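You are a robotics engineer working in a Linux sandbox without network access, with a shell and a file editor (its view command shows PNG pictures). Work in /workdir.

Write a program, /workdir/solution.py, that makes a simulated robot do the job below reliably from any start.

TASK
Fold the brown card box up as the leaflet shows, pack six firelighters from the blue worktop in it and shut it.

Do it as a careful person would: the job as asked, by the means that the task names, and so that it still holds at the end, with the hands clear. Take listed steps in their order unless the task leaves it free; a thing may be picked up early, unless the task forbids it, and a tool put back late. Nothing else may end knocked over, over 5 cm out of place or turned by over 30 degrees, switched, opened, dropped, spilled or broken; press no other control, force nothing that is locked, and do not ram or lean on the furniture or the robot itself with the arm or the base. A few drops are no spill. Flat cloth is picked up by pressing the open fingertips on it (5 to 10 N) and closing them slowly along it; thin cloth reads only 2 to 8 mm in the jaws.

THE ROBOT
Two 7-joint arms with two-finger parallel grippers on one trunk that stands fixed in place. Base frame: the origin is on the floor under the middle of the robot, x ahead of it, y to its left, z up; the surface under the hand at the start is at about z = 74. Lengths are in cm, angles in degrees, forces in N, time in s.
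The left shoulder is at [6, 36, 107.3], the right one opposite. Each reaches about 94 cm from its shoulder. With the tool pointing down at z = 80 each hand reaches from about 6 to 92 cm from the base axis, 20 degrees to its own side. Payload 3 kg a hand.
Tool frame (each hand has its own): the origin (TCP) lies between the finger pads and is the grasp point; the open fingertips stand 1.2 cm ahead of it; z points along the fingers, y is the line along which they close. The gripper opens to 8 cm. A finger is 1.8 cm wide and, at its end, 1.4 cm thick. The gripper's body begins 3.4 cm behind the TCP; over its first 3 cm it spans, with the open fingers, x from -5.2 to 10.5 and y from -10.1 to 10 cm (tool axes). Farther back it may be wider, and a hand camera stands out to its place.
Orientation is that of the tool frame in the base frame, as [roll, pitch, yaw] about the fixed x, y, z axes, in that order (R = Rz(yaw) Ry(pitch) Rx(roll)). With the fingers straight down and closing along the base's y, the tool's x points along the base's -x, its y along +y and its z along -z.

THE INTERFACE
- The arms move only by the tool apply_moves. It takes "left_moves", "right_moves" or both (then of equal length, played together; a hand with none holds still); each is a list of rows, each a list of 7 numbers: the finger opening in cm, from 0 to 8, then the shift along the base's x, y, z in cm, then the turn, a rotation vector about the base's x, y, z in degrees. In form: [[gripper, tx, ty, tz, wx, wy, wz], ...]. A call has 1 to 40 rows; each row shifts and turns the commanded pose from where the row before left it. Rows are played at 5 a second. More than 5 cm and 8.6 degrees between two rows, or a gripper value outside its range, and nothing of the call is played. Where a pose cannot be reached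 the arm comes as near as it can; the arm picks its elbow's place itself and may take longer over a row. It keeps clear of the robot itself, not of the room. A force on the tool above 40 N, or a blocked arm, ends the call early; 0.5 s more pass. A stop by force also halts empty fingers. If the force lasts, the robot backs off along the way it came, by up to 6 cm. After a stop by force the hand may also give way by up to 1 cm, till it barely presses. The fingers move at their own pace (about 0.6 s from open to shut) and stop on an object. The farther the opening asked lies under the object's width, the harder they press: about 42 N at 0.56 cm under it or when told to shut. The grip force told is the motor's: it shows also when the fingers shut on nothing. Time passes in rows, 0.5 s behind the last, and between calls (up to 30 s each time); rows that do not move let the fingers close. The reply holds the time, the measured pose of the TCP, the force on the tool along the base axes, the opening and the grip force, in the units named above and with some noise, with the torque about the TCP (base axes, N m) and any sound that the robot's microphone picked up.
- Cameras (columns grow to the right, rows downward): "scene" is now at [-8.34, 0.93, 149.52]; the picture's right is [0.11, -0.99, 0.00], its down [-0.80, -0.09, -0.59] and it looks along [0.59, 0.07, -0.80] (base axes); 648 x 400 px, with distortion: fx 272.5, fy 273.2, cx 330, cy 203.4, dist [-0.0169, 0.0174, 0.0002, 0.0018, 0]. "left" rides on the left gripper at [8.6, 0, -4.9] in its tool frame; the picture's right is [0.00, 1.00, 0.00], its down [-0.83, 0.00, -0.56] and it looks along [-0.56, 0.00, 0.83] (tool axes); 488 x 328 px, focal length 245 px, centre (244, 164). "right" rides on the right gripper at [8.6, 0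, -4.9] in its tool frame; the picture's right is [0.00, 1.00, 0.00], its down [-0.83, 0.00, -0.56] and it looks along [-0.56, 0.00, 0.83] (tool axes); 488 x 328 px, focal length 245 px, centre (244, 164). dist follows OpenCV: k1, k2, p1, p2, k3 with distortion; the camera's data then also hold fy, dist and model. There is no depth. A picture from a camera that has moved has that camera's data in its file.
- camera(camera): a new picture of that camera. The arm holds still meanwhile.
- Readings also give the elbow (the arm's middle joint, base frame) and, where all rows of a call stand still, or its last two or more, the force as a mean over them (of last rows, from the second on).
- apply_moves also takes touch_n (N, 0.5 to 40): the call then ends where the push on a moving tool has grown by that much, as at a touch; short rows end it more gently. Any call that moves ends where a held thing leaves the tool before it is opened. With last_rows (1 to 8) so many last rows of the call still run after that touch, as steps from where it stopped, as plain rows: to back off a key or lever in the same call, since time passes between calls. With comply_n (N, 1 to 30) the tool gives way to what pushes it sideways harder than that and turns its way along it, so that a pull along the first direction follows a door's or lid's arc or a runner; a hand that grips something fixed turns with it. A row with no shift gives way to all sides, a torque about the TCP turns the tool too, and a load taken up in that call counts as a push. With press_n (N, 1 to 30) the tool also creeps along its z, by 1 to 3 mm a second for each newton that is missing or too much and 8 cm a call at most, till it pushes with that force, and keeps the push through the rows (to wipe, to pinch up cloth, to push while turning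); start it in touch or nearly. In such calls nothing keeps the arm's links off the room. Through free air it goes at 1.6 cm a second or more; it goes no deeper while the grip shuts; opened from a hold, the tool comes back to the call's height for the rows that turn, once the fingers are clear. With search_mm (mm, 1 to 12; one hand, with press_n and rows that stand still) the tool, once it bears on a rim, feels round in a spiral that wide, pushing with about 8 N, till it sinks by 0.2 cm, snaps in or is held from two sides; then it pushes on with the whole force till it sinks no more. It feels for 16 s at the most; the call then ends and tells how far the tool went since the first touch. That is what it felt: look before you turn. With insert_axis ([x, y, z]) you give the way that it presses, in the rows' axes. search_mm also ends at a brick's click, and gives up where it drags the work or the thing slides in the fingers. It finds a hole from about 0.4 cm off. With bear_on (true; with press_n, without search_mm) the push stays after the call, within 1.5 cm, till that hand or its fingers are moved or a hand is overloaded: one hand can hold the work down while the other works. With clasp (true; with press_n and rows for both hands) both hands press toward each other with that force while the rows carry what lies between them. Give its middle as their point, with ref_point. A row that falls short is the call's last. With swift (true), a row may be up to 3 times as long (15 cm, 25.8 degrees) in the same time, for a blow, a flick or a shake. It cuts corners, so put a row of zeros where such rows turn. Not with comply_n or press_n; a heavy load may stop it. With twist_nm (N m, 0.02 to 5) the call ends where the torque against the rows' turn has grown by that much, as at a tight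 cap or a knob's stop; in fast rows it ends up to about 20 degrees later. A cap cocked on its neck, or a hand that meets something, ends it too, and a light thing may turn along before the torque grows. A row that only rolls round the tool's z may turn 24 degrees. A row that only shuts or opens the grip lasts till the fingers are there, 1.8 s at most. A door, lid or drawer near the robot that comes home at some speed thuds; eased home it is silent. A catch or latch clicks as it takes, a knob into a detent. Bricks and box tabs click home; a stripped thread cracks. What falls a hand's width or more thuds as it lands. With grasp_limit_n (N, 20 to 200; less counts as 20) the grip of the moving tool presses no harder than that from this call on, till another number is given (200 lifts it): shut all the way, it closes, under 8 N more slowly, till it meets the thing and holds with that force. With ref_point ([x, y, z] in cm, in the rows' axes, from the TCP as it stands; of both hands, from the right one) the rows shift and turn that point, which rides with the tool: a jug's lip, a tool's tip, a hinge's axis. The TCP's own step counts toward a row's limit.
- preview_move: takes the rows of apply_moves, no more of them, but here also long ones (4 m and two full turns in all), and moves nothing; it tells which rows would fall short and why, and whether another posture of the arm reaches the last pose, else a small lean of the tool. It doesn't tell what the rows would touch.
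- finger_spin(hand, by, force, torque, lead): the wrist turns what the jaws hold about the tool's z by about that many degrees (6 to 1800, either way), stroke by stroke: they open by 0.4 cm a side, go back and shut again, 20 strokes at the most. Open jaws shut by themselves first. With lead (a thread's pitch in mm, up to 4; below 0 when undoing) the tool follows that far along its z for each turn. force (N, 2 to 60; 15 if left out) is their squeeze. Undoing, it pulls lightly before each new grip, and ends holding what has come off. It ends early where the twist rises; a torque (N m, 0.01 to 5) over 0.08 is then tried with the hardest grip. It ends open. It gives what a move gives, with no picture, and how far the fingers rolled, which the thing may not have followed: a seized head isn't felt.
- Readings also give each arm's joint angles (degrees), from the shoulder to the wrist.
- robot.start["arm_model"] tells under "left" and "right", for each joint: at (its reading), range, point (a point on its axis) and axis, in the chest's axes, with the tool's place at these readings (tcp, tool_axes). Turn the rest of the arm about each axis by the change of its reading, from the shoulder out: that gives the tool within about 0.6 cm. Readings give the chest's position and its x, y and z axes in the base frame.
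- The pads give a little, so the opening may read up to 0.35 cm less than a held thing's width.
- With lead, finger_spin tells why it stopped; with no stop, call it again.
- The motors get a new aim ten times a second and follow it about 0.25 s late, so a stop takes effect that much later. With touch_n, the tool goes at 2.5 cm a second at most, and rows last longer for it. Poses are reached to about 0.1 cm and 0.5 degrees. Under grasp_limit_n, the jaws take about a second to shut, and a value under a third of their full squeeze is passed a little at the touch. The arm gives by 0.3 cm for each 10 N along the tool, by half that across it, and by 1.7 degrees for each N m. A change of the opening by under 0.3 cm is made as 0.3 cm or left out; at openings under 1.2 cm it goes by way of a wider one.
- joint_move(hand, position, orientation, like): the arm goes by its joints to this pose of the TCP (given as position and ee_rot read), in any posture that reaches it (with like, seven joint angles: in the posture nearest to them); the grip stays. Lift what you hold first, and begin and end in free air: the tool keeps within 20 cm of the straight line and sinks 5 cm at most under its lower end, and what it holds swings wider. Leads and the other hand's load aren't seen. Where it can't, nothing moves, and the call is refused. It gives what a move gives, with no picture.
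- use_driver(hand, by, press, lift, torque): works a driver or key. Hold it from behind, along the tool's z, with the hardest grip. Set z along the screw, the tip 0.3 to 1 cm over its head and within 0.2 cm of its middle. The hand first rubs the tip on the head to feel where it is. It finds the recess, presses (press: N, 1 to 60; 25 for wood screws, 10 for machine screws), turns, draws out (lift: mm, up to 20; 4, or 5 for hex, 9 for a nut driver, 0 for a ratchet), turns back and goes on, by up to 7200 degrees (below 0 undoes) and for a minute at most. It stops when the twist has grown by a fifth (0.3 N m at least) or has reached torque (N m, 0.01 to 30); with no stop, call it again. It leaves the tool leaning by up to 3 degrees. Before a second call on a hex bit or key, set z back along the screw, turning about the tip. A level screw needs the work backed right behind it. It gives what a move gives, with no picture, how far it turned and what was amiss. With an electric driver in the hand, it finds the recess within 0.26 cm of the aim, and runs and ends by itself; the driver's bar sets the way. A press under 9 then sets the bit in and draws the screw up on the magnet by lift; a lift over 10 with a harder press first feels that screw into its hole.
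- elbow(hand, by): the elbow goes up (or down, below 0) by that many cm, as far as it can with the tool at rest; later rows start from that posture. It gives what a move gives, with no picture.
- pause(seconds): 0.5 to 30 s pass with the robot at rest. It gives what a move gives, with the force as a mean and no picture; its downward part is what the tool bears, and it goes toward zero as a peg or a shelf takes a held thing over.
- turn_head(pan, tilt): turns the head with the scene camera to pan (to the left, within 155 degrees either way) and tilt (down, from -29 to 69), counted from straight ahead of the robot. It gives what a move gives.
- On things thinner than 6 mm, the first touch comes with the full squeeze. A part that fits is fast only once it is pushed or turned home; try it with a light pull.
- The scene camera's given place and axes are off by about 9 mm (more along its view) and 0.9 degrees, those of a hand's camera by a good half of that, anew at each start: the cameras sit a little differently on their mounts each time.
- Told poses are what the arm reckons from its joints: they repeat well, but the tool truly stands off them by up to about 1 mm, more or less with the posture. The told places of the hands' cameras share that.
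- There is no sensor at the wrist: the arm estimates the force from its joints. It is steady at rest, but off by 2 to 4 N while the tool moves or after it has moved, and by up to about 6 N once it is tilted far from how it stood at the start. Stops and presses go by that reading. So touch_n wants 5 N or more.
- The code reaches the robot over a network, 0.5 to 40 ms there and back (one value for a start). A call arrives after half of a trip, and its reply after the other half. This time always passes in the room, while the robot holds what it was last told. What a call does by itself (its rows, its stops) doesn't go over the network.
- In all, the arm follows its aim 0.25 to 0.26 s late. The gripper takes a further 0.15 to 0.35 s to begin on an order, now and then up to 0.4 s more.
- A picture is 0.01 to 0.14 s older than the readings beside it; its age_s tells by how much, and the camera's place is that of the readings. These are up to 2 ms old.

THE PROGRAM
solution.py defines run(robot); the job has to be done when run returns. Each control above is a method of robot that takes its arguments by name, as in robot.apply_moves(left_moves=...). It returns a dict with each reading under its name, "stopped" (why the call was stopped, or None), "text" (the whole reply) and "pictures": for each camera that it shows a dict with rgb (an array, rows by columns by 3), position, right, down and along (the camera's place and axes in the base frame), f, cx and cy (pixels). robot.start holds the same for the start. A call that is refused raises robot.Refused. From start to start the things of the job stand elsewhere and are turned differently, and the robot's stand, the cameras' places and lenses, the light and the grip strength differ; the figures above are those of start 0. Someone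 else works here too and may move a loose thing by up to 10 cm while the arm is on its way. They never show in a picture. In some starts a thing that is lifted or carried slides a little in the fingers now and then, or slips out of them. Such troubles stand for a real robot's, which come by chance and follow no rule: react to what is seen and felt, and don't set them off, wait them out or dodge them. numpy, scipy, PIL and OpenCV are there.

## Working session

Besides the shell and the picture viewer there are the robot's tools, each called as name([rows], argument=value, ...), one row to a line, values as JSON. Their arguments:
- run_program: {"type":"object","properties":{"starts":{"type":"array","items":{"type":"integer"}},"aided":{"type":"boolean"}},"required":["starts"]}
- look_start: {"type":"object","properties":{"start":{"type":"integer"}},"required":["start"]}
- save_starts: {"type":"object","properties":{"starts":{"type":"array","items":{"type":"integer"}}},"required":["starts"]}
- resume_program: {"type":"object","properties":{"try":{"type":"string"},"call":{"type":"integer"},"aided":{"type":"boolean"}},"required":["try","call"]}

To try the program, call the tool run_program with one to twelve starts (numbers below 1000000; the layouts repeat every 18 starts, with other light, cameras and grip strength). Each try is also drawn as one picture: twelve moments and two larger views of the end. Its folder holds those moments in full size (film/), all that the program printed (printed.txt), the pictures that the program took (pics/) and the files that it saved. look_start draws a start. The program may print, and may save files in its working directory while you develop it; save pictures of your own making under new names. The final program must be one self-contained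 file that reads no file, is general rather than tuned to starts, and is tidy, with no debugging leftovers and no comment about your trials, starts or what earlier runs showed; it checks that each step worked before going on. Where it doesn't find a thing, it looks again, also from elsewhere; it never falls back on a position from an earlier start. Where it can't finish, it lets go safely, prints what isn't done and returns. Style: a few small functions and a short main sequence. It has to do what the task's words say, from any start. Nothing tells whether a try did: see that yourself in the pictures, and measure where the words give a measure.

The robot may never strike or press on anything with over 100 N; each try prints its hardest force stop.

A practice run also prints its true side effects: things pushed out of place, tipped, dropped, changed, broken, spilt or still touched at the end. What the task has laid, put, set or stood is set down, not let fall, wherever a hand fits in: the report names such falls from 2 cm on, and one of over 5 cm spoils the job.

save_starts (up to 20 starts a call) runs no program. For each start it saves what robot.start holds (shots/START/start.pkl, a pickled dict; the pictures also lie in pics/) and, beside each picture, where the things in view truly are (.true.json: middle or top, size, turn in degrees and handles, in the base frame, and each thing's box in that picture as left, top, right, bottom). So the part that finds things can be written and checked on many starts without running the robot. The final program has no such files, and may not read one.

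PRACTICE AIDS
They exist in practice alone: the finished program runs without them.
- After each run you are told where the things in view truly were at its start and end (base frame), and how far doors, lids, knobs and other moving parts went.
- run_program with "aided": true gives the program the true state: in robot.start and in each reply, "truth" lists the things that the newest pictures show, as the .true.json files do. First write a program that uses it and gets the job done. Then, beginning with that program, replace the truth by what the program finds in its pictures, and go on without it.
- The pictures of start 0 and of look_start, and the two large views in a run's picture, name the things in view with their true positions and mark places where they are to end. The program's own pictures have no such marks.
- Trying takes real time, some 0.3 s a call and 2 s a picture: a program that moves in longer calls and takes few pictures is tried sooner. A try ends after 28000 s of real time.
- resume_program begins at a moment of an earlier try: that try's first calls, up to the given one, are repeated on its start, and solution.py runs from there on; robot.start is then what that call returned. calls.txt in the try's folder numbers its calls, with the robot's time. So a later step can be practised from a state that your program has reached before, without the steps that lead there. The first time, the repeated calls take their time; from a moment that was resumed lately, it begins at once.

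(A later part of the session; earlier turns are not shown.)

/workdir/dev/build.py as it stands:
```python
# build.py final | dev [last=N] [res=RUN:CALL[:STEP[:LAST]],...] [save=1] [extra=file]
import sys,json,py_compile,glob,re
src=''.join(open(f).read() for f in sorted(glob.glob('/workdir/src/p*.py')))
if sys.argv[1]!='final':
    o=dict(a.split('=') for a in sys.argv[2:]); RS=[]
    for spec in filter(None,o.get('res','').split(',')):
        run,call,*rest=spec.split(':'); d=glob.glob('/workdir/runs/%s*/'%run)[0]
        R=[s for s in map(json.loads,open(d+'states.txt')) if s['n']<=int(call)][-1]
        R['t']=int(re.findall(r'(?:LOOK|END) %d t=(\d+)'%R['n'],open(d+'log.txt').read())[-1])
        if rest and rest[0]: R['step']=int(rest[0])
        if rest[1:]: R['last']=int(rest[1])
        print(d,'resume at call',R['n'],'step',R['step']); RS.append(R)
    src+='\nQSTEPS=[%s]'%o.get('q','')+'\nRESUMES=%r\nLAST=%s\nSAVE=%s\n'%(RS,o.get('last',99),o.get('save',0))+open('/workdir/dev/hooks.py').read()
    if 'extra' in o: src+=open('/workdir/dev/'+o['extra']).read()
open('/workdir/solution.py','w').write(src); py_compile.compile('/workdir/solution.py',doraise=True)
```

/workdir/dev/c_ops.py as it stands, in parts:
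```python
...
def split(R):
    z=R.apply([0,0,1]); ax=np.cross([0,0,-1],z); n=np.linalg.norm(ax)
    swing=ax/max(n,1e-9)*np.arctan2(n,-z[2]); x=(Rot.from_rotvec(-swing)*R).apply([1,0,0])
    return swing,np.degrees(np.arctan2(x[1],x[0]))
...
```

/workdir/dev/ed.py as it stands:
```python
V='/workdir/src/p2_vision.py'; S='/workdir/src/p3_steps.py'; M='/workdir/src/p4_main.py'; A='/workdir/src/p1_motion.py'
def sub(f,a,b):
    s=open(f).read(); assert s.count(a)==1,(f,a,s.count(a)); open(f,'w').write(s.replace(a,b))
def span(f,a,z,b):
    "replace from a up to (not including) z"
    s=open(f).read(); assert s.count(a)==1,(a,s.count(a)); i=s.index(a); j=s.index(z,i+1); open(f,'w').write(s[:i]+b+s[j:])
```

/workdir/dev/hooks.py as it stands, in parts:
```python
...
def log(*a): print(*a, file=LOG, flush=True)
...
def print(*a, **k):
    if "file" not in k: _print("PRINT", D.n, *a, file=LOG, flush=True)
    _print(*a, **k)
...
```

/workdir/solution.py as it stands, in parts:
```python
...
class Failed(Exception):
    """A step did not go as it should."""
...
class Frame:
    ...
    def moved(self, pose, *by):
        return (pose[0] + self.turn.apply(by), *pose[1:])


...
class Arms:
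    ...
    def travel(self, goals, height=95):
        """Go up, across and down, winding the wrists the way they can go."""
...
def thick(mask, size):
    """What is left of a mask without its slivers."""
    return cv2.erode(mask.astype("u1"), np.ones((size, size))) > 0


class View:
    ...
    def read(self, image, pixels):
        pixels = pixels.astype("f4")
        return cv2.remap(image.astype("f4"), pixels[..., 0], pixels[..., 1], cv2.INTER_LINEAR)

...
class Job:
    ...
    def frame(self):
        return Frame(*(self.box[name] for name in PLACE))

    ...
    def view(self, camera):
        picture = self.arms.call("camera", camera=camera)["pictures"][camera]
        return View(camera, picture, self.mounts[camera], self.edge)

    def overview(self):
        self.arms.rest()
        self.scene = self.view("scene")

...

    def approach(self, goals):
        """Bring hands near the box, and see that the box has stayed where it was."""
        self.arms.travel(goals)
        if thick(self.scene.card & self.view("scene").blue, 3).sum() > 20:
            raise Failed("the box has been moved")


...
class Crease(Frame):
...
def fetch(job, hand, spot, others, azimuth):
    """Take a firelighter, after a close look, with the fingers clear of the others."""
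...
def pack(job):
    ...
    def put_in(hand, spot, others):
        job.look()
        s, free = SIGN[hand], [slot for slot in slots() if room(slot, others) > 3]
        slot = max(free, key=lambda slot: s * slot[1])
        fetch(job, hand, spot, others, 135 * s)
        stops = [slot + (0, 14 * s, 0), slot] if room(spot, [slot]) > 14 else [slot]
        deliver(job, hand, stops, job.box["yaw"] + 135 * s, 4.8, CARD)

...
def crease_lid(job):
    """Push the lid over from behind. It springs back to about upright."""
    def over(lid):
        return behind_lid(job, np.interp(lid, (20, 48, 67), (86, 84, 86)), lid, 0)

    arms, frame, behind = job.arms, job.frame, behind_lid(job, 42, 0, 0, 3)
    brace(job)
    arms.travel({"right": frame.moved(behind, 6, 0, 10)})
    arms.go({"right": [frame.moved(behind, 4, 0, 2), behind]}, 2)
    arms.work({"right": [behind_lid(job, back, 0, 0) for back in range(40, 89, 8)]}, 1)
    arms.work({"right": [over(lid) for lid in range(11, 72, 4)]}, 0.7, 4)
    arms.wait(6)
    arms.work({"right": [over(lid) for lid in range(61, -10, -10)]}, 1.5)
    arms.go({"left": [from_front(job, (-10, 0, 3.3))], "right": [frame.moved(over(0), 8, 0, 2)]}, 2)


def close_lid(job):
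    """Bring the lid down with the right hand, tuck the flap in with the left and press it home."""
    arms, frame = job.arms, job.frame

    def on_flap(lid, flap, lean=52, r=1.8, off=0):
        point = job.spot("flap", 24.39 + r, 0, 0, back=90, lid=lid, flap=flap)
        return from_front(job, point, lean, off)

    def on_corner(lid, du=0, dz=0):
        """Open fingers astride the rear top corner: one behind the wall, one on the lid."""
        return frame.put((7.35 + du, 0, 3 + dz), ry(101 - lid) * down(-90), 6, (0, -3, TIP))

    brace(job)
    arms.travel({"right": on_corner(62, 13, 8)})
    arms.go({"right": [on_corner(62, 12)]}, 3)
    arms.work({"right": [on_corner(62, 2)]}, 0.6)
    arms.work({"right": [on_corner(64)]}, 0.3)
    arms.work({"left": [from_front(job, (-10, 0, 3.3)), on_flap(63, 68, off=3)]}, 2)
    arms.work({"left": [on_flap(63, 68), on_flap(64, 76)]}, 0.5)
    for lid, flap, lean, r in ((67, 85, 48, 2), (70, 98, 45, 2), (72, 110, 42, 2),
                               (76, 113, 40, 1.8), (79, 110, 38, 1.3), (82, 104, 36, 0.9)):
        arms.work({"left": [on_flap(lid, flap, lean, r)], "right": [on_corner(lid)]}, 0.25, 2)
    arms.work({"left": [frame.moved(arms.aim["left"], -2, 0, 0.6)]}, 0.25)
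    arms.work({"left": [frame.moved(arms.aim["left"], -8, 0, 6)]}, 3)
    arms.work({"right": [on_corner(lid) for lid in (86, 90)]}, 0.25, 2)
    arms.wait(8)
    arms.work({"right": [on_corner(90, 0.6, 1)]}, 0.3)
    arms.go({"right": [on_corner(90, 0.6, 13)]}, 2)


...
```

```bash
cd /workdir && grep '^DO' runs/071_start1234/log.txt | grep -v moving | sed 's/ [0-9]*$//' | uniq -c | awk '$1>1'; for d in runs/068_start* runs/071_start*; do grep '^DO' $d/log.txt | grep -v moving | sed 's/ [0-9]*$//' | uniq -c | awk -v d=$d '$1>1{print d, $0}'; done; python3 - <<'EOF'
import glob,re,json,numpy as np
# margins of the done-tests over all recent runs: estimate/truth after each action
import collections
R=collections.defaultdict(list)
key={'raising the left side':'Ls','raising the right side':'Rs','squaring the left side':'Ls','squaring the right side':'Rs','folding the left front ear':'Lfe','folding the right front ear':'Rfe','folding the left back ear':'Lbe','folding the right back ear':'Rbe','lifting the front wall':'front',"breaking the wall's top":'top+inner','standing the front wall up':'front','locking the front wall':'front','raising the left wing':'Lw','raising the flap':'flap','raising the right wing':'Rw','squaring the left wing':'Lw','squaring the right wing':'Rw','raising the back wall':'back','creasing the lid':'back+lid','shutting the lid':'back+lid'}
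for d in glob.glob('runs/068_*')+glob.glob('runs/071_*'):
    what=None
    for l in open(d+'/log.txt'):
        if l.startswith('DO'): what=re.sub(r' \d+$','',l[3:].strip())
        if l.startswith('PRINT'): what=None
        if l.startswith('LOOK') and what in key:
            v={k:(int(a),int(b)) for k,a,b in re.findall(r'(\w+):(-?\d+)/(-?\d+)',l)}
            R[what].append(np.sum([v.get(k,(0,0)) for k in key[what].split('+')],0))
            if what=='shutting the lid': R['shut back'].append(np.array(v['back']))
            what=None
for k,v in R.items():
    v=np.array(v); print(k,len(v),'est',np.sort(v[:,0])[[0,1,-1]],'true',v[:,1].min(),v[:,1].max())
EOF
```

```text
      2 DO raising the right side
      2 DO standing the front wall up
runs/068_start14       2 DO raising the left side
runs/068_start18       3 DO shutting the lid
runs/071_start1234       2 DO raising the right side
runs/071_start1234       2 DO standing the front wall up
runs/071_start38       2 DO raising the left side
runs/071_start38       2 DO lifting the front wall
runs/071_start43       2 DO raising the right side
runs/071_start55       2 DO raising the right side
raising the left side 23 est [64 68 71] true 63 70
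raising the right side 23 est [68 68 71] true 68 69
squaring the left side 23 est [89 89 93] true 87 90
squaring the right side 23 est [87 87 93] true 86 92
folding the left front ear 23 est [82 82 83] true 81 83
folding the right front ear 23 est [82 82 82] true 81 83
folding the left back ear 23 est [81 81 86] true 81 83
folding the right back ear 23 est [81 81 82] true 81 83
lifting the front wall 23 est [20 20 36] true 19 32
breaking the wall's top 23 est [57 57 69] true 56 69
standing the front wall up 24 est [28 38 50] true 27 49
locking the front wall 23 est [88 88 91] true 89 89
raising the left wing 23 est [63 64 70] true 68 69
raising the flap 23 est [64 65 70] true 68 69
raising the right wing 23 est [67 67 73] true 68 69
squaring the left wing 23 est [91 93 98] true 92 96
squaring the right wing 23 est [93 94 99] true 92 96
raising the back wall 23 est [42 42 44] true 42 43
shutting the lid 23 est [ 96 177 192] true 97 181
shut back 23 est [57 87 91] true 52 89
creasing the lid 12 est [85 86 89] true 77 79
```

```bash
cd /workdir && sed -n '/DO standing the front/,/DO locking/p' runs/071_start1234/log.txt | grep -v POSTURE | sed 's/  */ /g; s/err.*\] front/front/' | cut -c1-110; for d in runs/068_start* runs/071_start*; do sed -n '/DO locking/,/STEP 5/p' $d/log.txt | awk '/lock_front|press:/ && $1=="."{n++} /click/{print n, substr($0,index($0,"heard"),22)} /HANDLOOK/{printf "%s ", $4}' | tr '\n' ' '; echo -n "| "; done
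```

```text
DO standing the front wall up 434
 . 437 hold_down:714 l g0.00 F[-1 0 1] [43.2 7.1 74.2 0. ] 
 . 438 press:233 l g0.00 F[-2 0 5] [43.2 7.1 74.2 0. ] 
 . 439 press:236 l g0.00 F[-5 5 21] [43.3 6.9 74.2 0. ] 
 . 441 push_strip:900 r g3.55 F[-1 1 0] [43.4 6.9 74.2 0. ] 
 . 442 push_strip:902 r g3.53 F[-4 0 1] [43.4 6.9 74.2 1. ] top:67 inner:37 front:51 Rs:86
 . 443 stand_front:908 l g0.00 F[-2 2 19] r g3.53 F[-4 0 0] [43.4 6.9 74.2 1. ] 
 . 444 stand_front:909 r g3.55 F[-2 0 -2] [43.4 6.9 74.2 1. ] inner:30 top:46 front:27
 . 445 stand_front:910 r g3.55 F[-1 1 -2] [43.4 6.9 74.2 1. ] 
LOOK 452 t=895 [43.3 7. 0.4] front:28/27 top:40/46 inner:36/30 Ls:91/87 Lfe:83/83 Lbe:82/82 Rs:88/86 Rfe:82/83
DO standing the front wall up 452
 . 455 hold_down:714 l g0.00 F[-1 0 0] [43.3 6.9 74.2 1. ] 
 . 456 press:233 l g0.00 F[-3 1 7] [43.3 6.9 74.2 1. ] 
 . 457 press:236 l g0.00 F[-5 3 19] [43.5 6.7 74.2 1. ] 
 . 459 push_strip:900 r g3.58 F[-1 0 -1] [43.5 6.7 74.2 1. ] 
 . 460 push_strip:902 r g3.55 F[-4 0 2] [43.6 6.7 74.2 1. ] Rfe:87 top:60 front:75
 . 461 stand_front:908 l g0.00 F[-6 4 20] r g3.55 F[-3 0 2] [43.6 6.7 74.2 1. ] 
 . 462 stand_front:909 r g3.58 F[ 0 0 -1] [43.6 6.7 74.2 1. ] Rfe:83 top:46 front:42
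 . 463 stand_front:910 r g3.58 F[0 1 0] [43.6 6.7 74.2 1. ] 
LOOK 470 t=935 [43.4 6.8 0.6] front:42/42 top:45/46 inner:33/30 Ls:91/86 Lfe:83/83 Lbe:82/82 Rs:88/85 Rfe:82/8
DO locking the front wall 470
94} 5 heard: click, click | 95} 5 heard: click, click | 95} 5 heard: click, click | 108} 5 heard: click, click | 92} 5 heard: click, click | 90} 5 heard: click, click | 97} 5 heard: click, click | 85} 5 heard: click, click | 92} 5 heard: click, click | 124} 5 heard: click, click | 89} 5 heard: click, click | 91} 5 heard: click, click | 95} 5 heard: click, click | 96} 4 heard: click, click | 90} 5 heard: click, click | 98} 5 heard: click, click | 85} 5 heard: click, click | 93} 5 heard: click, click | 95} 5 heard: click, click | 95} 5 heard: click, click | 96} 5 heard: click, click | 93} 5 heard: click, click | 82} 5 heard: click, click | 
```

```bash
cd /workdir && cat > /tmp/e1.py <<'EOF'
exec(open('/workdir/dev/ed.py').read())
sub(V,'''    def approach(self, goals):
        """Bring hands near the box, and see that the box has stayed where it was."""
        self.arms.travel(goals)
        if thick(self.scene.card & self.view("scene").blue, 3).sum() > 20:
            raise Failed("the box has been moved")
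''','''    def check_box(self):
        """See that the box has stayed where it was at the last overview."""
        if thick(self.scene.card & self.view("scene").blue, 3).sum() > 20:
            raise Failed("the box has been moved")

    def approach(self, goals):
        self.arms.travel(goals)
        self.check_box()
''')
sub(M,'''        slot = max(free, key=lambda slot: s * slot[1])
        fetch(job, hand, spot, others, 135 * s)
''','''        if not free:
            raise Failed("no place in the box is free")
        slot = max(free, key=lambda slot: s * slot[1])
        fetch(job, hand, spot, others, 135 * s)
        job.check_box()
''')
sub(M,'''    arms.travel({"right": frame.moved(behind, 6, 0, 10)})''','''    job.approach({"right": frame.moved(behind, 6, 0, 10)})''')
sub(M,'''    arms.travel({"right": on_corner(62, 13, 8)})''','''    job.approach({"right": on_corner(62, 13, 8)})''')
EOF
python3 /tmp/e1.py && python3 dev/build.py final && cp -r src src_072 && awk 'length>100' solution.py; grep -n "open(\|import\|print(\|truth\|start\b" solution.py | grep -v "start,\|start)\|start\[\|= start\|start =\|start\.\|(start\|\*start\| start " ; python3 - <<'EOF'
import ast
src=open('/workdir/solution.py').read(); t=ast.parse(src)
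names={n.name for n in ast.walk(t) if isinstance(n,(ast.FunctionDef,ast.ClassDef))}
import re
print('unused:',[n for n in names if len(re.findall(r'\b'+n+r'\b',src))<2])
for f in ast.walk(t):
    if isinstance(f,ast.FunctionDef):
        st={n.id for n in ast.walk(f) if isinstance(n,ast.Name) and isinstance(n.ctx,ast.Store)}|{a.arg for a in f.args.args}
        ld={n.id for n in ast.walk(f) if isinstance(n,ast.Name) and isinstance(n.ctx,ast.Load)}
        if st-ld-{'_','self'}: print(f.name,st-ld)
print(max((f.end_lineno-f.lineno,f.name) for f in ast.walk(t) if isinstance(f,ast.FunctionDef)))
EOF
grep -n "#" solution.py | grep -v "# ------" | cut -c1-130; sed -n '/^def deliver/,/^def shift_all/p' solution.py
```

```text
6:from contextlib import suppress
8:import cv2
9:import numpy as np
10:from scipy.optimize import least_squares
11:from scipy.spatial.transform import Rotation
596:            print(f"{what}: {trouble}")
1084:            print(f"{what}: {trouble}")
1210:            print(f"Stopped: {trouble}. Not done:", "; ".join(name for name, _ in STEPS[number:]))
1214:                print(f"The hands could not be cleared: {trouble}")
1216:    print("The box is folded, packed and shut.")
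unused: ['__call__', 'run']
(34, 'refine')
14:DEPTH = 49   # of the worktop, from its front edge to the leaflet with its brown drawings
15:TIP, FINGER, HALF_FINGER = 1.22, 1.4, 0.88   # tips ahead of the TCP, thickness, half width
189:            out = from_shoulder(hand, start)   # the arm cannot rise close by its shoulder
324:        rgb = picture["rgb"] if camera == "scene" else picture["rgb"][:224]   # not the fingers
330:        self.hue = self.warmth / (rgb.sum(2) + 20)   # grey 0.08, card 0.23, firelighter 0.33
506:        self.flat_card = CARD   # what the right jaws read on it
626:    if abs(turn) > 130:   # by way of the lid pointing ahead
889:    over = front + top + inner > 180   # from there on the fingertip's other edge bears
982:    beyond = 1.54 * (back + lid < 40)   # a low lid lies with its end on the fingers' side
1023:HOLD = TABLE + 2.3   # the height at which the fingers take one
def deliver(job, hand, stops, azimuth, lift, floor=0):
    """Carry the firelighter low along the stops and set it down at the last."""
    arms = job.arms
    way = [(*arms.pose(hand), 0), *(put([*stop[:2], HOLD], down(azimuth), 0) for stop in stops)]
    arms.work({hand: [raised(pose, lift) for pose in way]}, 2.5)
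    arms.move({hand: [raised(way[-1], floor)]}, 0.5, touch_n=7)
    arms.take_stock(hand)
    arms.grip(hand, 5.1)
    arms.go({hand: [put([*stops[-1][:2], TABLE + 8], down(azimuth), 5.1)]}, 2)


def shift_all(job, what, misplaced, move):
```

run_program(starts=[108,109,110,111,112,113,114,115,116,117,118,119])

```text
start 108: the program ran to its end; ended at 1637 s after 830 calls; force stops 0; side effects: none; picture: runs/072_start108/film.png
truly, at the start (base frame, cm): brown card box middle [46.7, -3.9, 74.1], turned -89.0 degrees; firelighter middle [53.0, 23.6, 75.3], turned 40.0 degrees; brown card box inside top [46.9, -3.9, 74.3], turned -89.0 degrees; firelighter middle [55.4, -31.6, 75.3], turned 83.0 degrees; firelighter middle [44.1, 21.4, 75.3], turned -89.0 degrees; firelighter middle [40.4, 34.0, 75.3], turned -60.0 degrees; firelighter middle [42.8, -21.9, 75.3], turned 54.0 degrees; firelighter middle [52.6, -22.6, 75.3], turned 177.0 degrees; brown card box right side middle [46.8, -15.0, 74.1], turned to 0.0 degrees (shut 90.0, open 0.0); brown card box right back ear middle [55.9, -14.8, 74.1], turned to 0.0 degrees (shut 90.0, open 0.0); brown card box right front ear middle [37.6, -15.1, 74.1], turned to 0.0 degrees (shut 90.0, open 0.0); brown card box right lid wing middle [64.8, -13.8, 74.1], turned to 0.0 degrees (shut 90.0, open 0.0); brown card box left lid wing middle [64.5, 6.5, 74.1], turned to 0.0 degrees (shut 90.0, open 0.0); brown card box left back ear middle [55.6, 7.3, 74.1], turned to 0.0 degrees (shut 90.0, open 0.0); brown card box back wall middle [55.8, -3.7, 74.1], turned to -0.0 degrees (shut 90.0, open 0.0); brown card box front wall middle [37.6, -4.0, 74.1], turned to -0.0 degrees (shut 90.0, open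 0.0)
truly, at the end (base frame, cm): brown card box middle [44.8, 6.1, 74.1], turned 180.0 degrees; brown card box inside top [44.8, 6.0, 74.3], turned 180.0 degrees; brown card box wall top middle [44.9, 13.0, 78.1], turned to 86.6 degrees (shut 90.0, open 0.0); brown card box front wall middle [44.9, 13.3, 76.1], turned to 89.2 degrees (shut 90.0, open 0.0); brown card box lid flap middle [44.9, 12.2, 76.8], turned to 86.7 degrees (shut 90.0, open 0.0); brown card box inner wall middle [44.9, 12.6, 76.2], turned to 92.4 degrees (shut 90.0, open 0.0); brown card box lid middle [44.8, 5.4, 78.2], turned to 92.3 degrees (shut 90.0, open 0.0); brown card box left side middle [53.9, 6.1, 76.1], turned to 91.0 degrees (shut 90.0, open 0.0); brown card box right lid wing middle [36.2, 5.7, 76.7], turned to 92.5 degrees (shut 90.0, open 0.0)
truly, parts that move: brown card box right side turns from 90 (shut) to 0 (open) degrees: 0 at the start, 0 to 149.2 on the way, 89.2 at the end; brown card box right back ear turns from 90 (shut) to 0 (open) degrees: 0 at the start, -32.2 to 140.3 on the way, 89.2 at the end; brown card box right front ear turns from 90 (shut) to 0 (open) degrees: 0 at the start, -31.5 to 140 on the way, 89.5 at the end; brown card box right lid wing turns from 90 (shut) to 0 (open) degrees: 0 at the start, 0 to 155.7 on the way, 92.5 at the end; brown card box left lid wing turns from 90 (shut) to 0 (open) degrees: 0 at the start, 0 to 157.5 on the way, 89.9 at the end; brown card box left back ear turns from 90 (shut) to 0 (open) degrees: 0 at the start, -48.2 to 140.3 on the way, 89.3 at the end; brown card box back wall turns from 90 (shut) to 0 (open) degrees: -0 at the start, -0.4 to 90.6 on the way, 86.7 at the end; brown card box front wall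 turns from 90 (shut) to 0 (open) degrees: -0 at the start, -0.3 to 90.8 on the way, 89.2 at the end
The box is folded, packed and shut.

start 109: the program ran to its end; ended at 1603 s after 841 calls; force stops 1, the hardest at 40 N; side effects: none; picture: runs/072_start109/film.png
truly, at the start (base frame, cm): brown card box middle [46.3, -0.4, 74.1], turned -125.0 degrees; firelighter middle [37.2, 35.0, 75.3], turned -6.0 degrees; brown card box inside top [46.5, -0.5, 74.3], turned -125.0 degrees; firelighter middle [37.4, 24.2, 75.3], turned -78.0 degrees; firelighter middle [58.5, -30.3, 75.3], turned 84.0 degrees; firelighter middle [50.2, -28.5, 75.3], turned 168.0 degrees; firelighter middle [32.3, -26.0, 75.3], turned 84.0 degrees; firelighter middle [45.2, 28.1, 75.3], turned 3.0 degrees; brown card box right lid wing middle [55.3, -19.0, 74.1], turned to 0.0 degrees (shut 90.0, open 0.0); brown card box right back ear middle [47.4, -14.6, 74.1], turned to 0.0 degrees (shut 90.0, open 0.0); brown card box left front ear middle [45.0, 14.0, 74.1], turned to 0.0 degrees (shut 90.0, open 0.0); brown card box left side middle [52.7, 8.8, 74.1], turned to 0.0 degrees (shut 90.0, open 0.0); brown card box lid middle [60.9, -10.5, 74.1], turned to 0.0 degrees (shut 90.0, open 0.0); brown card box back wall middle [53.8, -5.6, 74.1], turned to -0.0 degrees (shut 90.0, open 0.0); brown card box right side middle [40.0, -9.5, 74.1], turned to 0.0 degrees (shut 90.0, open 0.0); brown card box lid flap middle [67.6, -15.1, 74.1], turned to 0.0 degrees (shut 90.0, open 0.0)
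truly, at the end (base frame, cm): brown card box inside top [44.9, 5.7, 74.3], turned 180.0 degrees; brown card box wall top middle [44.9, 12.8, 78.1], turned to 85.7 degrees (shut 90.0, open 0.0); brown card box front wall middle [44.9, 13.1, 76.1], turned to 89.2 degrees (shut 90.0, open 0.0); brown card box lid flap middle [44.9, 12.0, 76.7], turned to 87.7 degrees (shut 90.0, open 0.0); brown card box inner wall middle [44.9, 12.4, 76.2], turned to 93.2 degrees (shut 90.0, open 0.0); brown card box lid middle [44.9, 5.2, 78.1], turned to 91.6 degrees (shut 90.0, open 0.0); brown card box left side middle [54.0, 5.9, 76.1], turned to 89.4 degrees (shut 90.0, open 0.0); brown card box right lid wing middle [36.3, 5.5, 76.7], turned to 93.4 degrees (shut 90.0, open 0.0)
truly, parts that move: brown card box right lid wing turns from 90 (shut) to 0 (open) degrees: 0 at the start, 0 to 157.3 on the way, 93.4 at the end; brown card box right back ear turns from 90 (shut) to 0 (open) degrees: 0 at the start, -25.8 to 139.9 on the way, 89.3 at the end; brown card box left front ear turns from 90 (shut) to 0 (open) degrees: 0 at the start, -40.3 to 139.6 on the way, 89.5 at the end; brown card box left side turns from 90 (shut) to 0 (open) degrees: 0 at the start, 0 to 151.5 on the way, 89.4 at the end; brown card box lid turns from 90 (shut) to 0 (open) degrees: 0 at the start, -0.6 to 91.6 on the way, 91.6 at the end; brown card box back wall turns from 90 (shut) to 0 (open) degrees: -0 at the start, -0.4 to 90.6 on the way, 87.6 at the end; brown card box right side turns from 90 (shut) to 0 (open) degrees: 0 at the start, 0 to 146.8 on the way, 88.8 at the end; brown card box lid flap turns from 90 (shut) to 0 (open) degrees: 0 at the start, 0 to 117.5 on the way, 87.7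 at the end
moving the box: stopped in row 4 (right hand): the force on the tool passed its limit at 40 N (the readings are from after the stop); the commanded pose is now the measured one
The box is folded, packed and shut.

start 110: the program ran to its end; ended at 1575 s after 828 calls; force stops 1, the hardest at 40 N; side effects: none; picture: runs/072_start110/film.png
truly, at the start (base frame, cm): brown card box middle [60.9, 5.2, 74.1], turned -72.0 degrees; firelighter middle [51.8, 25.0, 75.3], turned -93.0 degrees; brown card box inside top [61.1, 5.3, 74.3], turned -72.0 degrees; firelighter middle [68.0, 23.0, 75.3], turned 10.0 degrees; firelighter middle [51.7, -29.8, 75.3], turned 122.0 degrees; firelighter middle [76.9, -24.0, 75.3], turned 140.0 degrees; firelighter middle [54.6, -19.5, 75.3], turned 68.0 degrees; firelighter middle [62.2, 30.8, 75.3], turned -58.0 degrees; brown card box left side middle [57.4, 15.8, 74.1], turned to 0.0 degrees (shut 90.0, open 0.0); brown card box left back ear middle [66.0, 18.6, 74.1], turned to 0.0 degrees (shut 90.0, open 0.0); brown card box left front ear middle [48.7, 12.9, 74.1], turned to 0.0 degrees (shut 90.0, open 0.0); brown card box back wall middle [69.6, 8.1, 74.1], turned to -0.0 degrees (shut 90.0, open 0.0); brown card box left lid wing middle [74.8, 20.5, 74.1], turned to 0.0 degrees (shut 90.0, open 0.0); brown card box front wall middle [52.3, 2.4, 74.1], turned to -0.0 degrees (shut 90.0, open 0.0); brown card box wall top middle [50.1, 1.6, 74.1], turned to -0.0 degrees (shut 90.0, open 0.0); brown card box inner wall middle [48.0, 0.9, 74.1], turned to 0.0 degrees (shut 90.0, open 0.0)
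truly, at the end (base frame, cm): brown card box inside top [54.1, 5.8, 74.3], turned -179.0 degrees; brown card box wall top middle [53.9, 12.8, 78.1], turned to 86.3 degrees (shut 90.0, open 0.0); brown card box front wall middle [53.9, 13.1, 76.1], turned to 89.2 degrees (shut 90.0, open 0.0); brown card box inner wall middle [53.9, 12.4, 76.2], turned to 92.7 degrees (shut 90.0, open 0.0); brown card box lid flap middle [53.9, 12.0, 76.6], turned to 86.2 degrees (shut 90.0, open 0.0); brown card box lid middle [54.1, 5.2, 78.1], turned to 92.9 degrees (shut 90.0, open 0.0); brown card box right lid wing middle [45.5, 5.4, 76.6], turned to 93.7 degrees (shut 90.0, open 0.0); brown card box right side middle [44.9, 5.8, 76.1], turned to 89.2 degrees (shut 90.0, open 0.0); brown card box left side middle [63.2, 6.1, 76.1], turned to 90.5 degrees (shut 90.0, open 0.0)
truly, parts that move: brown card box left side turns from 90 (shut) to 0 (open) degrees: 0 at the start, 0 to 150.2 on the way, 90.5 at the end; brown card box left back ear turns from 90 (shut) to 0 (open) degrees: 0 at the start, -35.9 to 139 on the way, 89.3 at the end; brown card box left front ear turns from 90 (shut) to 0 (open) degrees: 0 at the start, -35.3 to 140.1 on the way, 89.5 at the end; brown card box back wall turns from 90 (shut) to 0 (open) degrees: -0 at the start, -0.3 to 90.6 on the way, 86.7 at the end; brown card box left lid wing turns from 90 (shut) to 0 (open) degrees: 0 at the start, 0 to 157.5 on the way, 90.4 at the end; brown card box front wall turns from 90 (shut) to 0 (open) degrees: -0 at the start, -0.8 to 90.6 on the way, 89.2 at the end; brown card box wall top turns from 90 (shut) to 0 (open) degrees: -0 at the start, -0.1 to 98 on the way, 86.3 at the end; brown card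 box inner wall turns from 90 (shut) to 0 (open) degrees: 0 at the start, 0 to 108.7 on the way, 92.7 at the end
The box is folded, packed and shut.

start 111: the program ran to its end; ended at 840 s after 423 calls; force stops 1, the hardest at 40 N; side effects: none; picture: runs/072_start111/film.png
truly, at the start (base frame, cm): brown card box middle [49.4, -4.7, 74.1], turned 70.0 degrees; firelighter middle [49.4, 20.2, 75.3], turned -69.0 degrees; brown card box inside top [49.2, -4.6, 74.3], turned 70.0 degrees; firelighter middle [66.7, 19.2, 75.3], turned 3.0 degrees; firelighter middle [67.5, -15.4, 75.3], turned 150.0 degrees; firelighter middle [40.8, -25.5, 75.3], turned 81.0 degrees; firelighter middle [38.8, -34.0, 75.3], turned 102.0 degrees; firelighter middle [60.4, 31.1, 75.3], turned -47.0 degrees; brown card box left front ear middle [54.3, -18.3, 74.1], turned to 0.0 degrees (shut 90.0, open 0.0); brown card box inner wall middle [62.2, -9.3, 74.1], turned to 0.0 degrees (shut 90.0, open 0.0); brown card box wall top middle [60.1, -8.6, 74.1], turned to -0.0 degrees (shut 90.0, open 0.0); brown card box left side middle [45.6, -15.2, 74.1], turned to 0.0 degrees (shut 90.0, open 0.0); brown card box front wall middle [58.0, -7.8, 74.1], turned to -0.0 degrees (shut 90.0, open 0.0); brown card box right side middle [53.1, 5.8, 74.1], turned to 0.0 degrees (shut 90.0, open 0.0); brown card box right back ear middle [44.6, 8.8, 74.1], turned to 0.0 degrees (shut 90.0, open 0.0); brown card box right front ear middle [61.8, 2.6, 74.1], turned to -0.0 degrees (shut 90.0, open 0.0)
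truly, at the end (base frame, cm): brown card box middle [41.6, 7.0, 74.2], turned -89.0 degrees; firelighter middle [40.6, -44.0, 75.3], turned 152.0 degrees; brown card box inside top [41.8, 7.0, 74.3], turned -89.0 degrees; firelighter middle [40.5, 44.0, 75.3], turned 2.0 degrees; firelighter middle [48.5, 44.1, 75.3], turned -69.0 degrees; firelighter middle [48.4, -44.1, 75.3], turned 79.0 degrees; firelighter middle [56.5, 43.9, 75.3], turned -47.0 degrees; firelighter middle [56.5, -44.1, 75.3], turned 103.0 degrees; brown card box left lid wing middle [59.4, 17.5, 74.2], turned to 0.5 degrees (shut 90.0, open 0.0); brown card box left side middle [41.5, 16.2, 76.2], turned to 89.4 degrees (shut 90.0, open 0.0); brown card box left back ear middle [48.7, 14.1, 76.1], turned to 81.2 degrees (shut 90.0, open 0.0); brown card box left front ear middle [34.4, 13.7, 76.2], turned to 82.8 degrees (shut 90.0, open 0.0); brown card box back wall middle [50.8, 7.2, 74.2], turned to 0.1 degrees (shut 90.0, open 0.0); brown card box lid middle [59.4, 7.3, 74.2], turned to 0.2 degrees (shut 90.0, open 0.0); brown card box lid flap middle [67.5, 7.5, 74.2], turned to 0.2 degrees (shut 90.0, open 0.0)
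truly, parts that move: brown card box left front ear turns from 90 (shut) to 0 (open) degrees: 0 at the start, -38.3 to 141.5 on the way, 82.8 at the end; brown card box inner wall turns from 90 (shut) to 0 (open) degrees: 0 at the start, -22.2 to 0.1 on the way, -11.4 at the end; brown card box wall top turns from 90 (shut) to 0 (open) degrees: -0 at the start, -8.1 to -0 on the way, -1.5 at the end; brown card box left side turns from 90 (shut) to 0 (open) degrees: 0 at the start, 0 to 151 on the way, 89.4 at the end; brown card box front wall turns from 90 (shut) to 0 (open) degrees: -0 at the start, -2.2 to 1 on the way, -1 at the end; brown card box right side turns from 90 (shut) to 0 (open) degrees: 0 at the start, 0 to 153 on the way, 89.8 at the end; brown card box right back ear turns from 90 (shut) to 0 (open) degrees: 0 at the start, -46.9 to 137.3 on the way, 80.4 at the end; brown card box right front ear turns from 90 (shut) to 0 (open) degrees: -0 at the start, -46.4 to 141.7 on the way, 82.7 at the end
lifting the front wall: the fingers missed their hold
lifting the front wall: the fingers missed their hold
lifting the front wall: the fingers missed their hold
Stopped: lifting the front wall did not succeed. Not done: roll the front wall into its slots; fold the lid's wings and flap; raise the back wall; pack the firelighters; shut the lid

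start 112: the program ran to its end; ended at 1586 s after 819 calls; force stops 0; side effects: none; picture: runs/072_start112/film.png
truly, at the start (base frame, cm): brown card box middle [50.7, 4.7, 74.1], turned -70.0 degrees; firelighter middle [46.5, 28.1, 75.3], turned -120.0 degrees; brown card box inside top [50.9, 4.7, 74.3], turned -70.0 degrees; firelighter middle [65.4, 29.4, 75.3], turned -4.0 degrees; firelighter middle [41.3, -16.6, 75.3], turned 78.0 degrees; firelighter middle [55.2, -16.5, 75.3], turned 135.0 degrees; firelighter middle [45.9, 43.0, 75.3], turned -59.0 degrees; firelighter middle [48.1, -24.5, 75.3], turned 71.0 degrees; brown card box right front ear middle [45.9, -8.9, 74.1], turned to 0.0 degrees (shut 90.0, open 0.0); brown card box right side middle [54.6, -5.7, 74.1], turned to 0.0 degrees (shut 90.0, open 0.0); brown card box right back ear middle [63.1, -2.6, 74.1], turned to 0.0 degrees (shut 90.0, open 0.0); brown card box front wall middle [42.2, 1.5, 74.1], turned to -0.0 degrees (shut 90.0, open 0.0); brown card box wall top middle [40.0, 0.7, 74.1], turned to -0.0 degrees (shut 90.0, open 0.0); brown card box inner wall middle [37.9, 0.0, 74.1], turned to 0.0 degrees (shut 90.0, open 0.0); brown card box back wall middle [59.3, 7.8, 74.1], turned to -0.0 degrees (shut 90.0, open 0.0); brown card box left back ear middle [55.4, 18.2, 74.1], turned to 0.0 degrees (shut 90.0, open 0.0)
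truly, at the end (base frame, cm): brown card box wall top middle [44.9, 13.2, 78.1], turned to 83.4 degrees (shut 90.0, open 0.0); brown card box front wall middle [44.9, 13.6, 76.1], turned to 89.2 degrees (shut 90.0, open 0.0); brown card box lid flap middle [44.9, 12.4, 76.8], turned to 88.7 degrees (shut 90.0, open 0.0); brown card box inner wall middle [44.9, 12.8, 76.2], turned to 95.5 degrees (shut 90.0, open 0.0); brown card box lid middle [44.9, 5.7, 78.2], turned to 90.7 degrees (shut 90.0, open 0.0); brown card box left side middle [54.1, 6.3, 76.1], turned to 88.7 degrees (shut 90.0, open 0.0); brown card box right lid wing middle [36.2, 6.1, 76.7], turned to 92.9 degrees (shut 90.0, open 0.0); brown card box right side middle [35.7, 6.4, 76.1], turned to 88.7 degrees (shut 90.0, open 0.0)
truly, parts that move: brown card box right front ear turns from 90 (shut) to 0 (open) degrees: 0 at the start, -30.9 to 139.9 on the way, 89.5 at the end; brown card box right side turns from 90 (shut) to 0 (open) degrees: 0 at the start, 0 to 149 on the way, 88.7 at the end; brown card box right back ear turns from 90 (shut) to 0 (open) degrees: 0 at the start, -31.6 to 138.5 on the way, 89.3 at the end; brown card box front wall turns from 90 (shut) to 0 (open) degrees: -0 at the start, -0.2 to 90.6 on the way, 89.2 at the end; brown card box wall top turns from 90 (shut) to 0 (open) degrees: -0 at the start, -0.1 to 83.5 on the way, 83.4 at the end; brown card box inner wall turns from 90 (shut) to 0 (open) degrees: 0 at the start, 0 to 108.1 on the way, 95.5 at the end; brown card box back wall turns from 90 (shut) to 0 (open) degrees: -0 at the start, -0.4 to 90.6 on the way, 88.1 at the end; brown card box left back ear turns from 90 (shut) to 0 (open) degrees: 0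 at the start, -23.8 to 138.7 on the way, 89.3 at the end
The box is folded, packed and shut.

start 113: the program ran to its end; ended at 1625 s after 831 calls; force stops 0; side effects: none; picture: runs/072_start113/film.png
truly, at the start (base frame, cm): brown card box middle [49.6, 12.4, 74.1], turned -109.0 degrees; firelighter middle [54.6, 40.4, 75.3], turned -25.0 degrees; brown card box inside top [49.7, 12.3, 74.3], turned -109.0 degrees; firelighter middle [43.0, -6.9, 75.3], turned 58.0 degrees; firelighter middle [63.8, 30.2, 75.3], turned 50.0 degrees; firelighter middle [42.1, 31.7, 75.3], turned -68.0 degrees; firelighter middle [58.3, -9.6, 75.3], turned 127.0 degrees; firelighter middle [49.3, -25.5, 75.3], turned 105.0 degrees; brown card box right side middle [45.9, 1.9, 74.1], turned to 0.0 degrees (shut 90.0, open 0.0); brown card box right back ear middle [54.5, -1.0, 74.1], turned to 0.0 degrees (shut 90.0, open 0.0); brown card box right front ear middle [37.2, 4.9, 74.1], turned to 0.0 degrees (shut 90.0, open 0.0); brown card box right lid wing middle [63.3, -3.1, 74.1], turned to 0.0 degrees (shut 90.0, open 0.0); brown card box left front ear middle [44.5, 25.9, 74.1], turned to 0.0 degrees (shut 90.0, open 0.0); brown card box back wall middle [58.2, 9.4, 74.1], turned to -0.0 degrees (shut 90.0, open 0.0); brown card box left side middle [53.2, 22.9, 74.1], turned to 0.0 degrees (shut 90.0, open 0.0); brown card box lid middle [66.3, 6.6, 74.1], turned to 0.0 degrees (shut 90.0, open 0.0)
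truly, at the end (base frame, cm): brown card box inside top [45.0, 5.7, 74.3], turned -180.0 degrees; brown card box wall top middle [45.0, 12.7, 78.1], turned to 86.5 degrees (shut 90.0, open 0.0); brown card box front wall middle [45.0, 13.0, 76.1], turned to 89.2 degrees (shut 90.0, open 0.0); brown card box lid flap middle [45.0, 11.9, 76.8], turned to 86.7 degrees (shut 90.0, open 0.0); brown card box inner wall middle [45.0, 12.3, 76.2], turned to 92.5 degrees (shut 90.0, open 0.0); brown card box lid middle [45.0, 5.1, 78.2], turned to 92.3 degrees (shut 90.0, open 0.0); brown card box left side middle [54.2, 5.9, 76.1], turned to 90.1 degrees (shut 90.0, open 0.0)
truly, parts that move: brown card box right side turns from 90 (shut) to 0 (open) degrees: 0 at the start, 0 to 149.5 on the way, 88.9 at the end; brown card box right back ear turns from 90 (shut) to 0 (open) degrees: 0 at the start, -33.4 to 139.3 on the way, 89.2 at the end; brown card box right front ear turns from 90 (shut) to 0 (open) degrees: 0 at the start, -32.8 to 139 on the way, 89.5 at the end; brown card box right lid wing turns from 90 (shut) to 0 (open) degrees: 0 at the start, 0 to 156.6 on the way, 93 at the end; brown card box left front ear turns from 90 (shut) to 0 (open) degrees: 0 at the start, -30.4 to 139.2 on the way, 89.5 at the end; brown card box back wall turns from 90 (shut) to 0 (open) degrees: -0 at the start, -0.5 to 90.6 on the way, 86.6 at the end; brown card box left side turns from 90 (shut) to 0 (open) degrees: 0 at the start, 0 to 148.9 on the way, 90.1 at the end; brown card box lid turns from 90 (shut) to 0 (open) degrees: 0 at the start, -0.7 to 92.6 on the way, 92.3 at the end
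The box is folded, packed and shut.

start 114: the program ran to its end; ended at 1055 s after 526 calls; force stops 0; side effects: none; picture: runs/072_start114/film.png
truly, at the start (base frame, cm): brown card box middle [53.0, -2.3, 74.1], turned -71.0 degrees; firelighter middle [63.0, 18.0, 75.3], turned 10.0 degrees; brown card box inside top [53.1, -2.2, 74.3], turned -71.0 degrees; firelighter middle [50.6, 16.1, 75.3], turned -88.0 degrees; firelighter middle [63.6, 24.9, 75.3], turned -76.0 degrees; firelighter middle [75.6, -21.0, 75.3], turned 178.0 degrees; firelighter middle [50.5, -23.9, 75.3], turned 73.0 degrees; firelighter middle [44.3, -31.2, 75.3], turned 84.0 degrees; brown card box left back ear middle [57.8, 11.2, 74.1], turned to 0.0 degrees (shut 90.0, open 0.0); brown card box left lid wing middle [66.5, 13.3, 74.1], turned to 0.0 degrees (shut 90.0, open 0.0); brown card box left side middle [49.3, 8.2, 74.1], turned to 0.0 degrees (shut 90.0, open 0.0); brown card box right side middle [56.7, -12.8, 74.1], turned to 0.0 degrees (shut 90.0, open 0.0); brown card box back wall middle [61.6, 0.7, 74.1], turned to -0.0 degrees (shut 90.0, open 0.0); brown card box left front ear middle [40.6, 5.1, 74.1], turned to 0.0 degrees (shut 90.0, open 0.0); brown card box right front ear middle [48.0, -15.8, 74.1], turned to 0.0 degrees (shut 90.0, open 0.0); brown card box lid middle [69.7, 3.6, 74.1], turned to 0.0 degrees (shut 90.0, open 0.0)
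truly, at the end (base frame, cm): brown card box middle [59.8, 0.0, 74.1], turned 90.0 degrees; firelighter middle [45.6, 44.1, 75.3], turned -88.0 degrees; brown card box inside top [59.6, 0.0, 74.3], turned 90.0 degrees; firelighter middle [53.4, 44.0, 75.3], turned -34.0 degrees; firelighter middle [45.2, -44.0, 75.3], turned 178.0 degrees; firelighter middle [53.2, -44.1, 75.3], turned 74.0 degrees; firelighter middle [61.4, 44.1, 75.3], turned -77.0 degrees; firelighter middle [61.3, -44.0, 75.3], turned 83.0 degrees; brown card box right side middle [59.9, 9.2, 76.1], turned to 89.3 degrees (shut 90.0, open 0.0); brown card box left side middle [59.8, -9.2, 76.1], turned to 89.5 degrees (shut 90.0, open 0.0); brown card box right lid wing middle [41.9, 10.3, 74.2], turned to 0.7 degrees (shut 90.0, open 0.0); brown card box right back ear middle [52.7, 7.0, 76.1], turned to 81.0 degrees (shut 90.0, open 0.0); brown card box left lid wing middle [41.8, -9.1, 75.5], turned to 68.6 degrees (shut 90.0, open 0.0); brown card box left back ear middle [52.6, -6.9, 76.1], turned to 81.5 degrees (shut 90.0, open 0.0)
truly, parts that move: brown card box left back ear turns from 90 (shut) to 0 (open) degrees: 0 at the start, -32.5 to 139.5 on the way, 81.5 at the end; brown card box left lid wing turns from 90 (shut) to 0 (open) degrees: 0 at the start, 0 to 118.1 on the way, 68.6 at the end; brown card box left side turns from 90 (shut) to 0 (open) degrees: 0 at the start, 0 to 149.3 on the way, 89.5 at the end; brown card box right side turns from 90 (shut) to 0 (open) degrees: 0 at the start, 0 to 148.4 on the way, 89.3 at the end; brown card box back wall turns from 90 (shut) to 0 (open) degrees: -0 at the start, -0.5 to 0.5 on the way, 0 at the end; brown card box left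 front ear turns from 90 (shut) to 0 (open) degrees: 0 at the start, -31.8 to 140.6 on the way, 89.5 at the end; brown card box right front ear turns from 90 (shut) to 0 (open) degrees: 0 at the start, -28.5 to 140.2 on the way, 89.5 at the end; brown card box lid turns from 90 (shut) to 0 (open) degrees: 0 at the start, -0.1 to 1.8 on the way, 0.2 at the end
Stopped: the robot refused a call: it found no way there; nothing moved. Not done: fold the lid's wings and flap; raise the back wall; pack the firelighters; shut the lid

start 115: the program ran to its end; ended at 1601 s after 832 calls; force stops 1, the hardest at 40 N; side effects: none; picture: runs/072_start115/film.png
truly, at the start (base frame, cm): brown card box middle [50.7, -0.8, 74.1], turned -89.0 degrees; firelighter middle [53.0, 22.3, 75.3], turned 29.0 degrees; brown card box inside top [50.9, -0.8, 74.3], turned -89.0 degrees; firelighter middle [38.4, -24.3, 75.3], turned 92.0 degrees; firelighter middle [43.3, 19.4, 75.3], turned -62.0 degrees; firelighter middle [65.6, -23.8, 75.3], turned -169.0 degrees; firelighter middle [38.0, -33.2, 75.3], turned 148.0 degrees; firelighter middle [37.5, 27.9, 75.3], turned -32.0 degrees; brown card box left back ear middle [59.6, 10.4, 74.1], turned to 0.0 degrees (shut 90.0, open 0.0); brown card box left lid wing middle [68.6, 9.6, 74.1], turned to 0.0 degrees (shut 90.0, open 0.0); brown card box left side middle [50.6, 10.3, 74.1], turned to 0.0 degrees (shut 90.0, open 0.0); brown card box right side middle [50.9, -12.0, 74.1], turned to 0.0 degrees (shut 90.0, open 0.0); brown card box right front ear middle [41.7, -12.1, 74.1], turned to 0.0 degrees (shut 90.0, open 0.0); brown card box right back ear middle [59.9, -11.8, 74.1], turned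 to 0.0 degrees (shut 90.0, open 0.0); leaflet middle [89.4, 5.2, 87.3], turned -91.0 degrees; brown card box lid middle [68.5, -0.6, 74.1], turned to 0.0 degrees (shut 90.0, open 0.0)
truly, at the end (base frame, cm): brown card box inside top [45.0, 5.6, 74.3], turned -179.0 degrees; brown card box wall top middle [44.9, 12.7, 78.1], turned to 87.0 degrees (shut 90.0, open 0.0); brown card box front wall middle [44.9, 13.0, 76.1], turned to 89.2 degrees (shut 90.0, open 0.0); brown card box inner wall middle [44.9, 12.3, 76.2], turned to 92.0 degrees (shut 90.0, open 0.0); brown card box lid flap middle [44.9, 11.9, 76.6], turned to 87.6 degrees (shut 90.0, open 0.0); brown card box left side middle [54.2, 5.9, 76.1], turned to 89.7 degrees (shut 90.0, open 0.0); brown card box lid middle [45.0, 5.2, 78.1], turned to 91.9 degrees (shut 90.0, open 0.0)
truly, parts that move: brown card box left back ear turns from 90 (shut) to 0 (open) degrees: 0 at the start, -35.7 to 139.9 on the way, 89.3 at the end; brown card box left lid wing turns from 90 (shut) to 0 (open) degrees: 0 at the start, 0 to 156.8 on the way, 90.4 at the end; brown card box left side turns from 90 (shut) to 0 (open) degrees: 0 at the start, 0 to 150.1 on the way, 89.7 at the end; brown card box right side turns from 90 (shut) to 0 (open) degrees: 0 at the start, 0 to 147.7 on the way, 88.8 at the end; brown card box right front ear turns from 90 (shut) to 0 (open) degrees: 0 at the start, -27.7 to 139.6 on the way, 89.5 at the end; brown card box right back ear turns from 90 (shut) to 0 (open) degrees: 0 at the start, -27.8 to 140.9 on the way, 89.3 at the end; brown card box lid turns from 90 (shut) to 0 (open) degrees: 0 at the start, -0.7 to 91.9 on the way, 91.9 at the end; brown card box left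 front ear turns from 90 (shut) to 0 (open) degrees: 0 at the start, -35.1 to 139 on the way, 89.5 at the end
The box is folded, packed and shut.

start 116: the program ran to its end; ended at 1654 s after 858 calls; force stops 1, the hardest at 40 N; side effects: none; picture: runs/072_start116/film.png
truly, at the start (base frame, cm): brown card box middle [47.5, -12.0, 74.1], turned -86.0 degrees; firelighter middle [51.2, -34.1, 75.3], turned 177.0 degrees; brown card box inside top [47.7, -12.0, 74.3], turned -86.0 degrees; firelighter middle [43.8, -31.4, 75.3], turned 69.0 degrees; firelighter middle [38.1, 9.4, 75.3], turned -52.0 degrees; firelighter middle [55.9, 7.3, 75.3], turned -18.0 degrees; firelighter middle [38.0, -41.0, 75.3], turned 79.0 degrees; firelighter middle [37.2, 20.0, 75.3], turned -52.0 degrees; brown card box left back ear middle [55.7, -0.3, 74.1], turned to 0.0 degrees (shut 90.0, open 0.0); brown card box left side middle [46.7, -0.9, 74.1], turned to 0.0 degrees (shut 90.0, open 0.0); brown card box left lid wing middle [64.7, -0.5, 74.1], turned to 0.0 degrees (shut 90.0, open 0.0); brown card box right side middle [48.3, -23.1, 74.1], turned to 0.0 degrees (shut 90.0, open 0.0); brown card box right front ear middle [39.1, -23.7, 74.1], turned to 0.0 degrees (shut 90.0, open 0.0); brown card box left front ear middle [37.5, -1.6, 74.1], turned to 0.0 degrees (shut 90.0, open 0.0); brown card box right back ear middle [57.3, -22.4, 74.1], turned to 0.0 degrees (shut 90.0, open 0.0); brown card box back wall middle [56.6, -11.3, 74.1], turned to -0.0 degrees (shut 90.0, open 0.0)
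truly, at the end (base frame, cm): brown card box inside top [44.8, 5.6, 74.3], turned -179.0 degrees; brown card box wall top middle [44.7, 12.6, 78.1], turned to 86.5 degrees (shut 90.0, open 0.0); brown card box front wall middle [44.7, 13.0, 76.1], turned to 89.2 degrees (shut 90.0, open 0.0); brown card box lid flap middle [44.7, 11.8, 76.7], turned to 88.4 degrees (shut 90.0, open 0.0); brown card box inner wall middle [44.7, 12.2, 76.2], turned to 92.4 degrees (shut 90.0, open 0.0); brown card box left side middle [54.0, 5.9, 76.1], turned to 90.0 degrees (shut 90.0, open 0.0); brown card box lid middle [44.8, 5.2, 78.1], turned to 91.2 degrees (shut 90.0, open 0.0)
truly, parts that move: brown card box left back ear turns from 90 (shut) to 0 (open) degrees: 0 at the start, -39.3 to 139 on the way, 89.4 at the end; brown card box left side turns from 90 (shut) to 0 (open) degrees: 0 at the start, 0 to 151.1 on the way, 90 at the end; brown card box left lid wing turns from 90 (shut) to 0 (open) degrees: 0 at the start, 0 to 159.1 on the way, 89.9 at the end; brown card box right side turns from 90 (shut) to 0 (open) degrees: 0 at the start, 0 to 146.9 on the way, 88.8 at the end; brown card box right front ear turns from 90 (shut) to 0 (open) degrees: 0 at the start, -25.4 to 138.9 on the way, 89.5 at the end; brown card box left front ear turns from 90 (shut) to 0 (open) degrees: 0 at the start, -38.7 to 139.6 on the way, 89.5 at the end; brown card box right back ear turns from 90 (shut) to 0 (open) degrees: 0 at the start, -25.9 to 141.2 on the way, 89.3 at the end; brown card box back wall turns from 90 (shut) to 0 (open) degrees: -0 at the start, -0.4 to 90.6 on the way, 88.3 at the end
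raising the right side: the fingers missed their hold
The box is folded, packed and shut.

start 117: the program ran to its end; ended at 1615 s after 833 calls; force stops 1, the hardest at 40 N; side effects: none; picture: runs/072_start117/film.png
truly, at the start (base frame, cm): brown card box middle [48.0, -7.9, 74.1], turned -91.0 degrees; firelighter middle [53.5, 17.8, 75.3], turned -3.0 degrees; brown card box inside top [48.2, -7.9, 74.3], turned -91.0 degrees; firelighter middle [34.3, 18.5, 75.3], turned -32.0 degrees; firelighter middle [42.8, 11.0, 75.3], turned -101.0 degrees; firelighter middle [34.5, -40.5, 75.3], turned 128.0 degrees; firelighter middle [45.5, -29.5, 75.3], turned 167.0 degrees; firelighter middle [35.5, -32.3, 75.3], turned 89.0 degrees; brown card box left side middle [48.3, 3.2, 74.1], turned to 0.0 degrees (shut 90.0, open 0.0); brown card box left back ear middle [57.3, 3.0, 74.1], turned to 0.0 degrees (shut 90.0, open 0.0); brown card box left front ear middle [39.0, 3.4, 74.1], turned to 0.0 degrees (shut 90.0, open 0.0); brown card box front wall middle [38.9, -7.7, 74.1], turned to -0.0 degrees (shut 90.0, open 0.0); brown card box back wall middle [57.1, -8.1, 74.1], turned to -0.0 degrees (shut 90.0, open 0.0); brown card box right side middle [47.8, -19.0, 74.1], turned to 0.0 degrees (shut 90.0, open 0.0); brown card box wall top middle [36.6, -7.7, 74.1], turned to -0.0 degrees (shut 90.0, open 0.0); brown card box right front ear middle [38.5, -18.8, 74.1], turned to 0.0 degrees (shut 90.0, open 0.0)
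truly, at the end (base frame, cm): brown card box inside top [45.0, 6.0, 74.3], turned -179.0 degrees; brown card box wall top middle [44.9, 13.0, 78.1], turned to 86.5 degrees (shut 90.0, open 0.0); brown card box front wall middle [44.9, 13.3, 76.1], turned to 89.2 degrees (shut 90.0, open 0.0); brown card box inner wall middle [44.9, 12.6, 76.2], turned to 92.4 degrees (shut 90.0, open 0.0); brown card box lid flap middle [44.9, 12.2, 76.4], turned to 85.5 degrees (shut 90.0, open 0.0); brown card box left side middle [54.1, 6.2, 76.1], turned to 90.2 degrees (shut 90.0, open 0.0); brown card box lid middle [45.0, 5.4, 78.0], turned to 93.8 degrees (shut 90.0, open 0.0)
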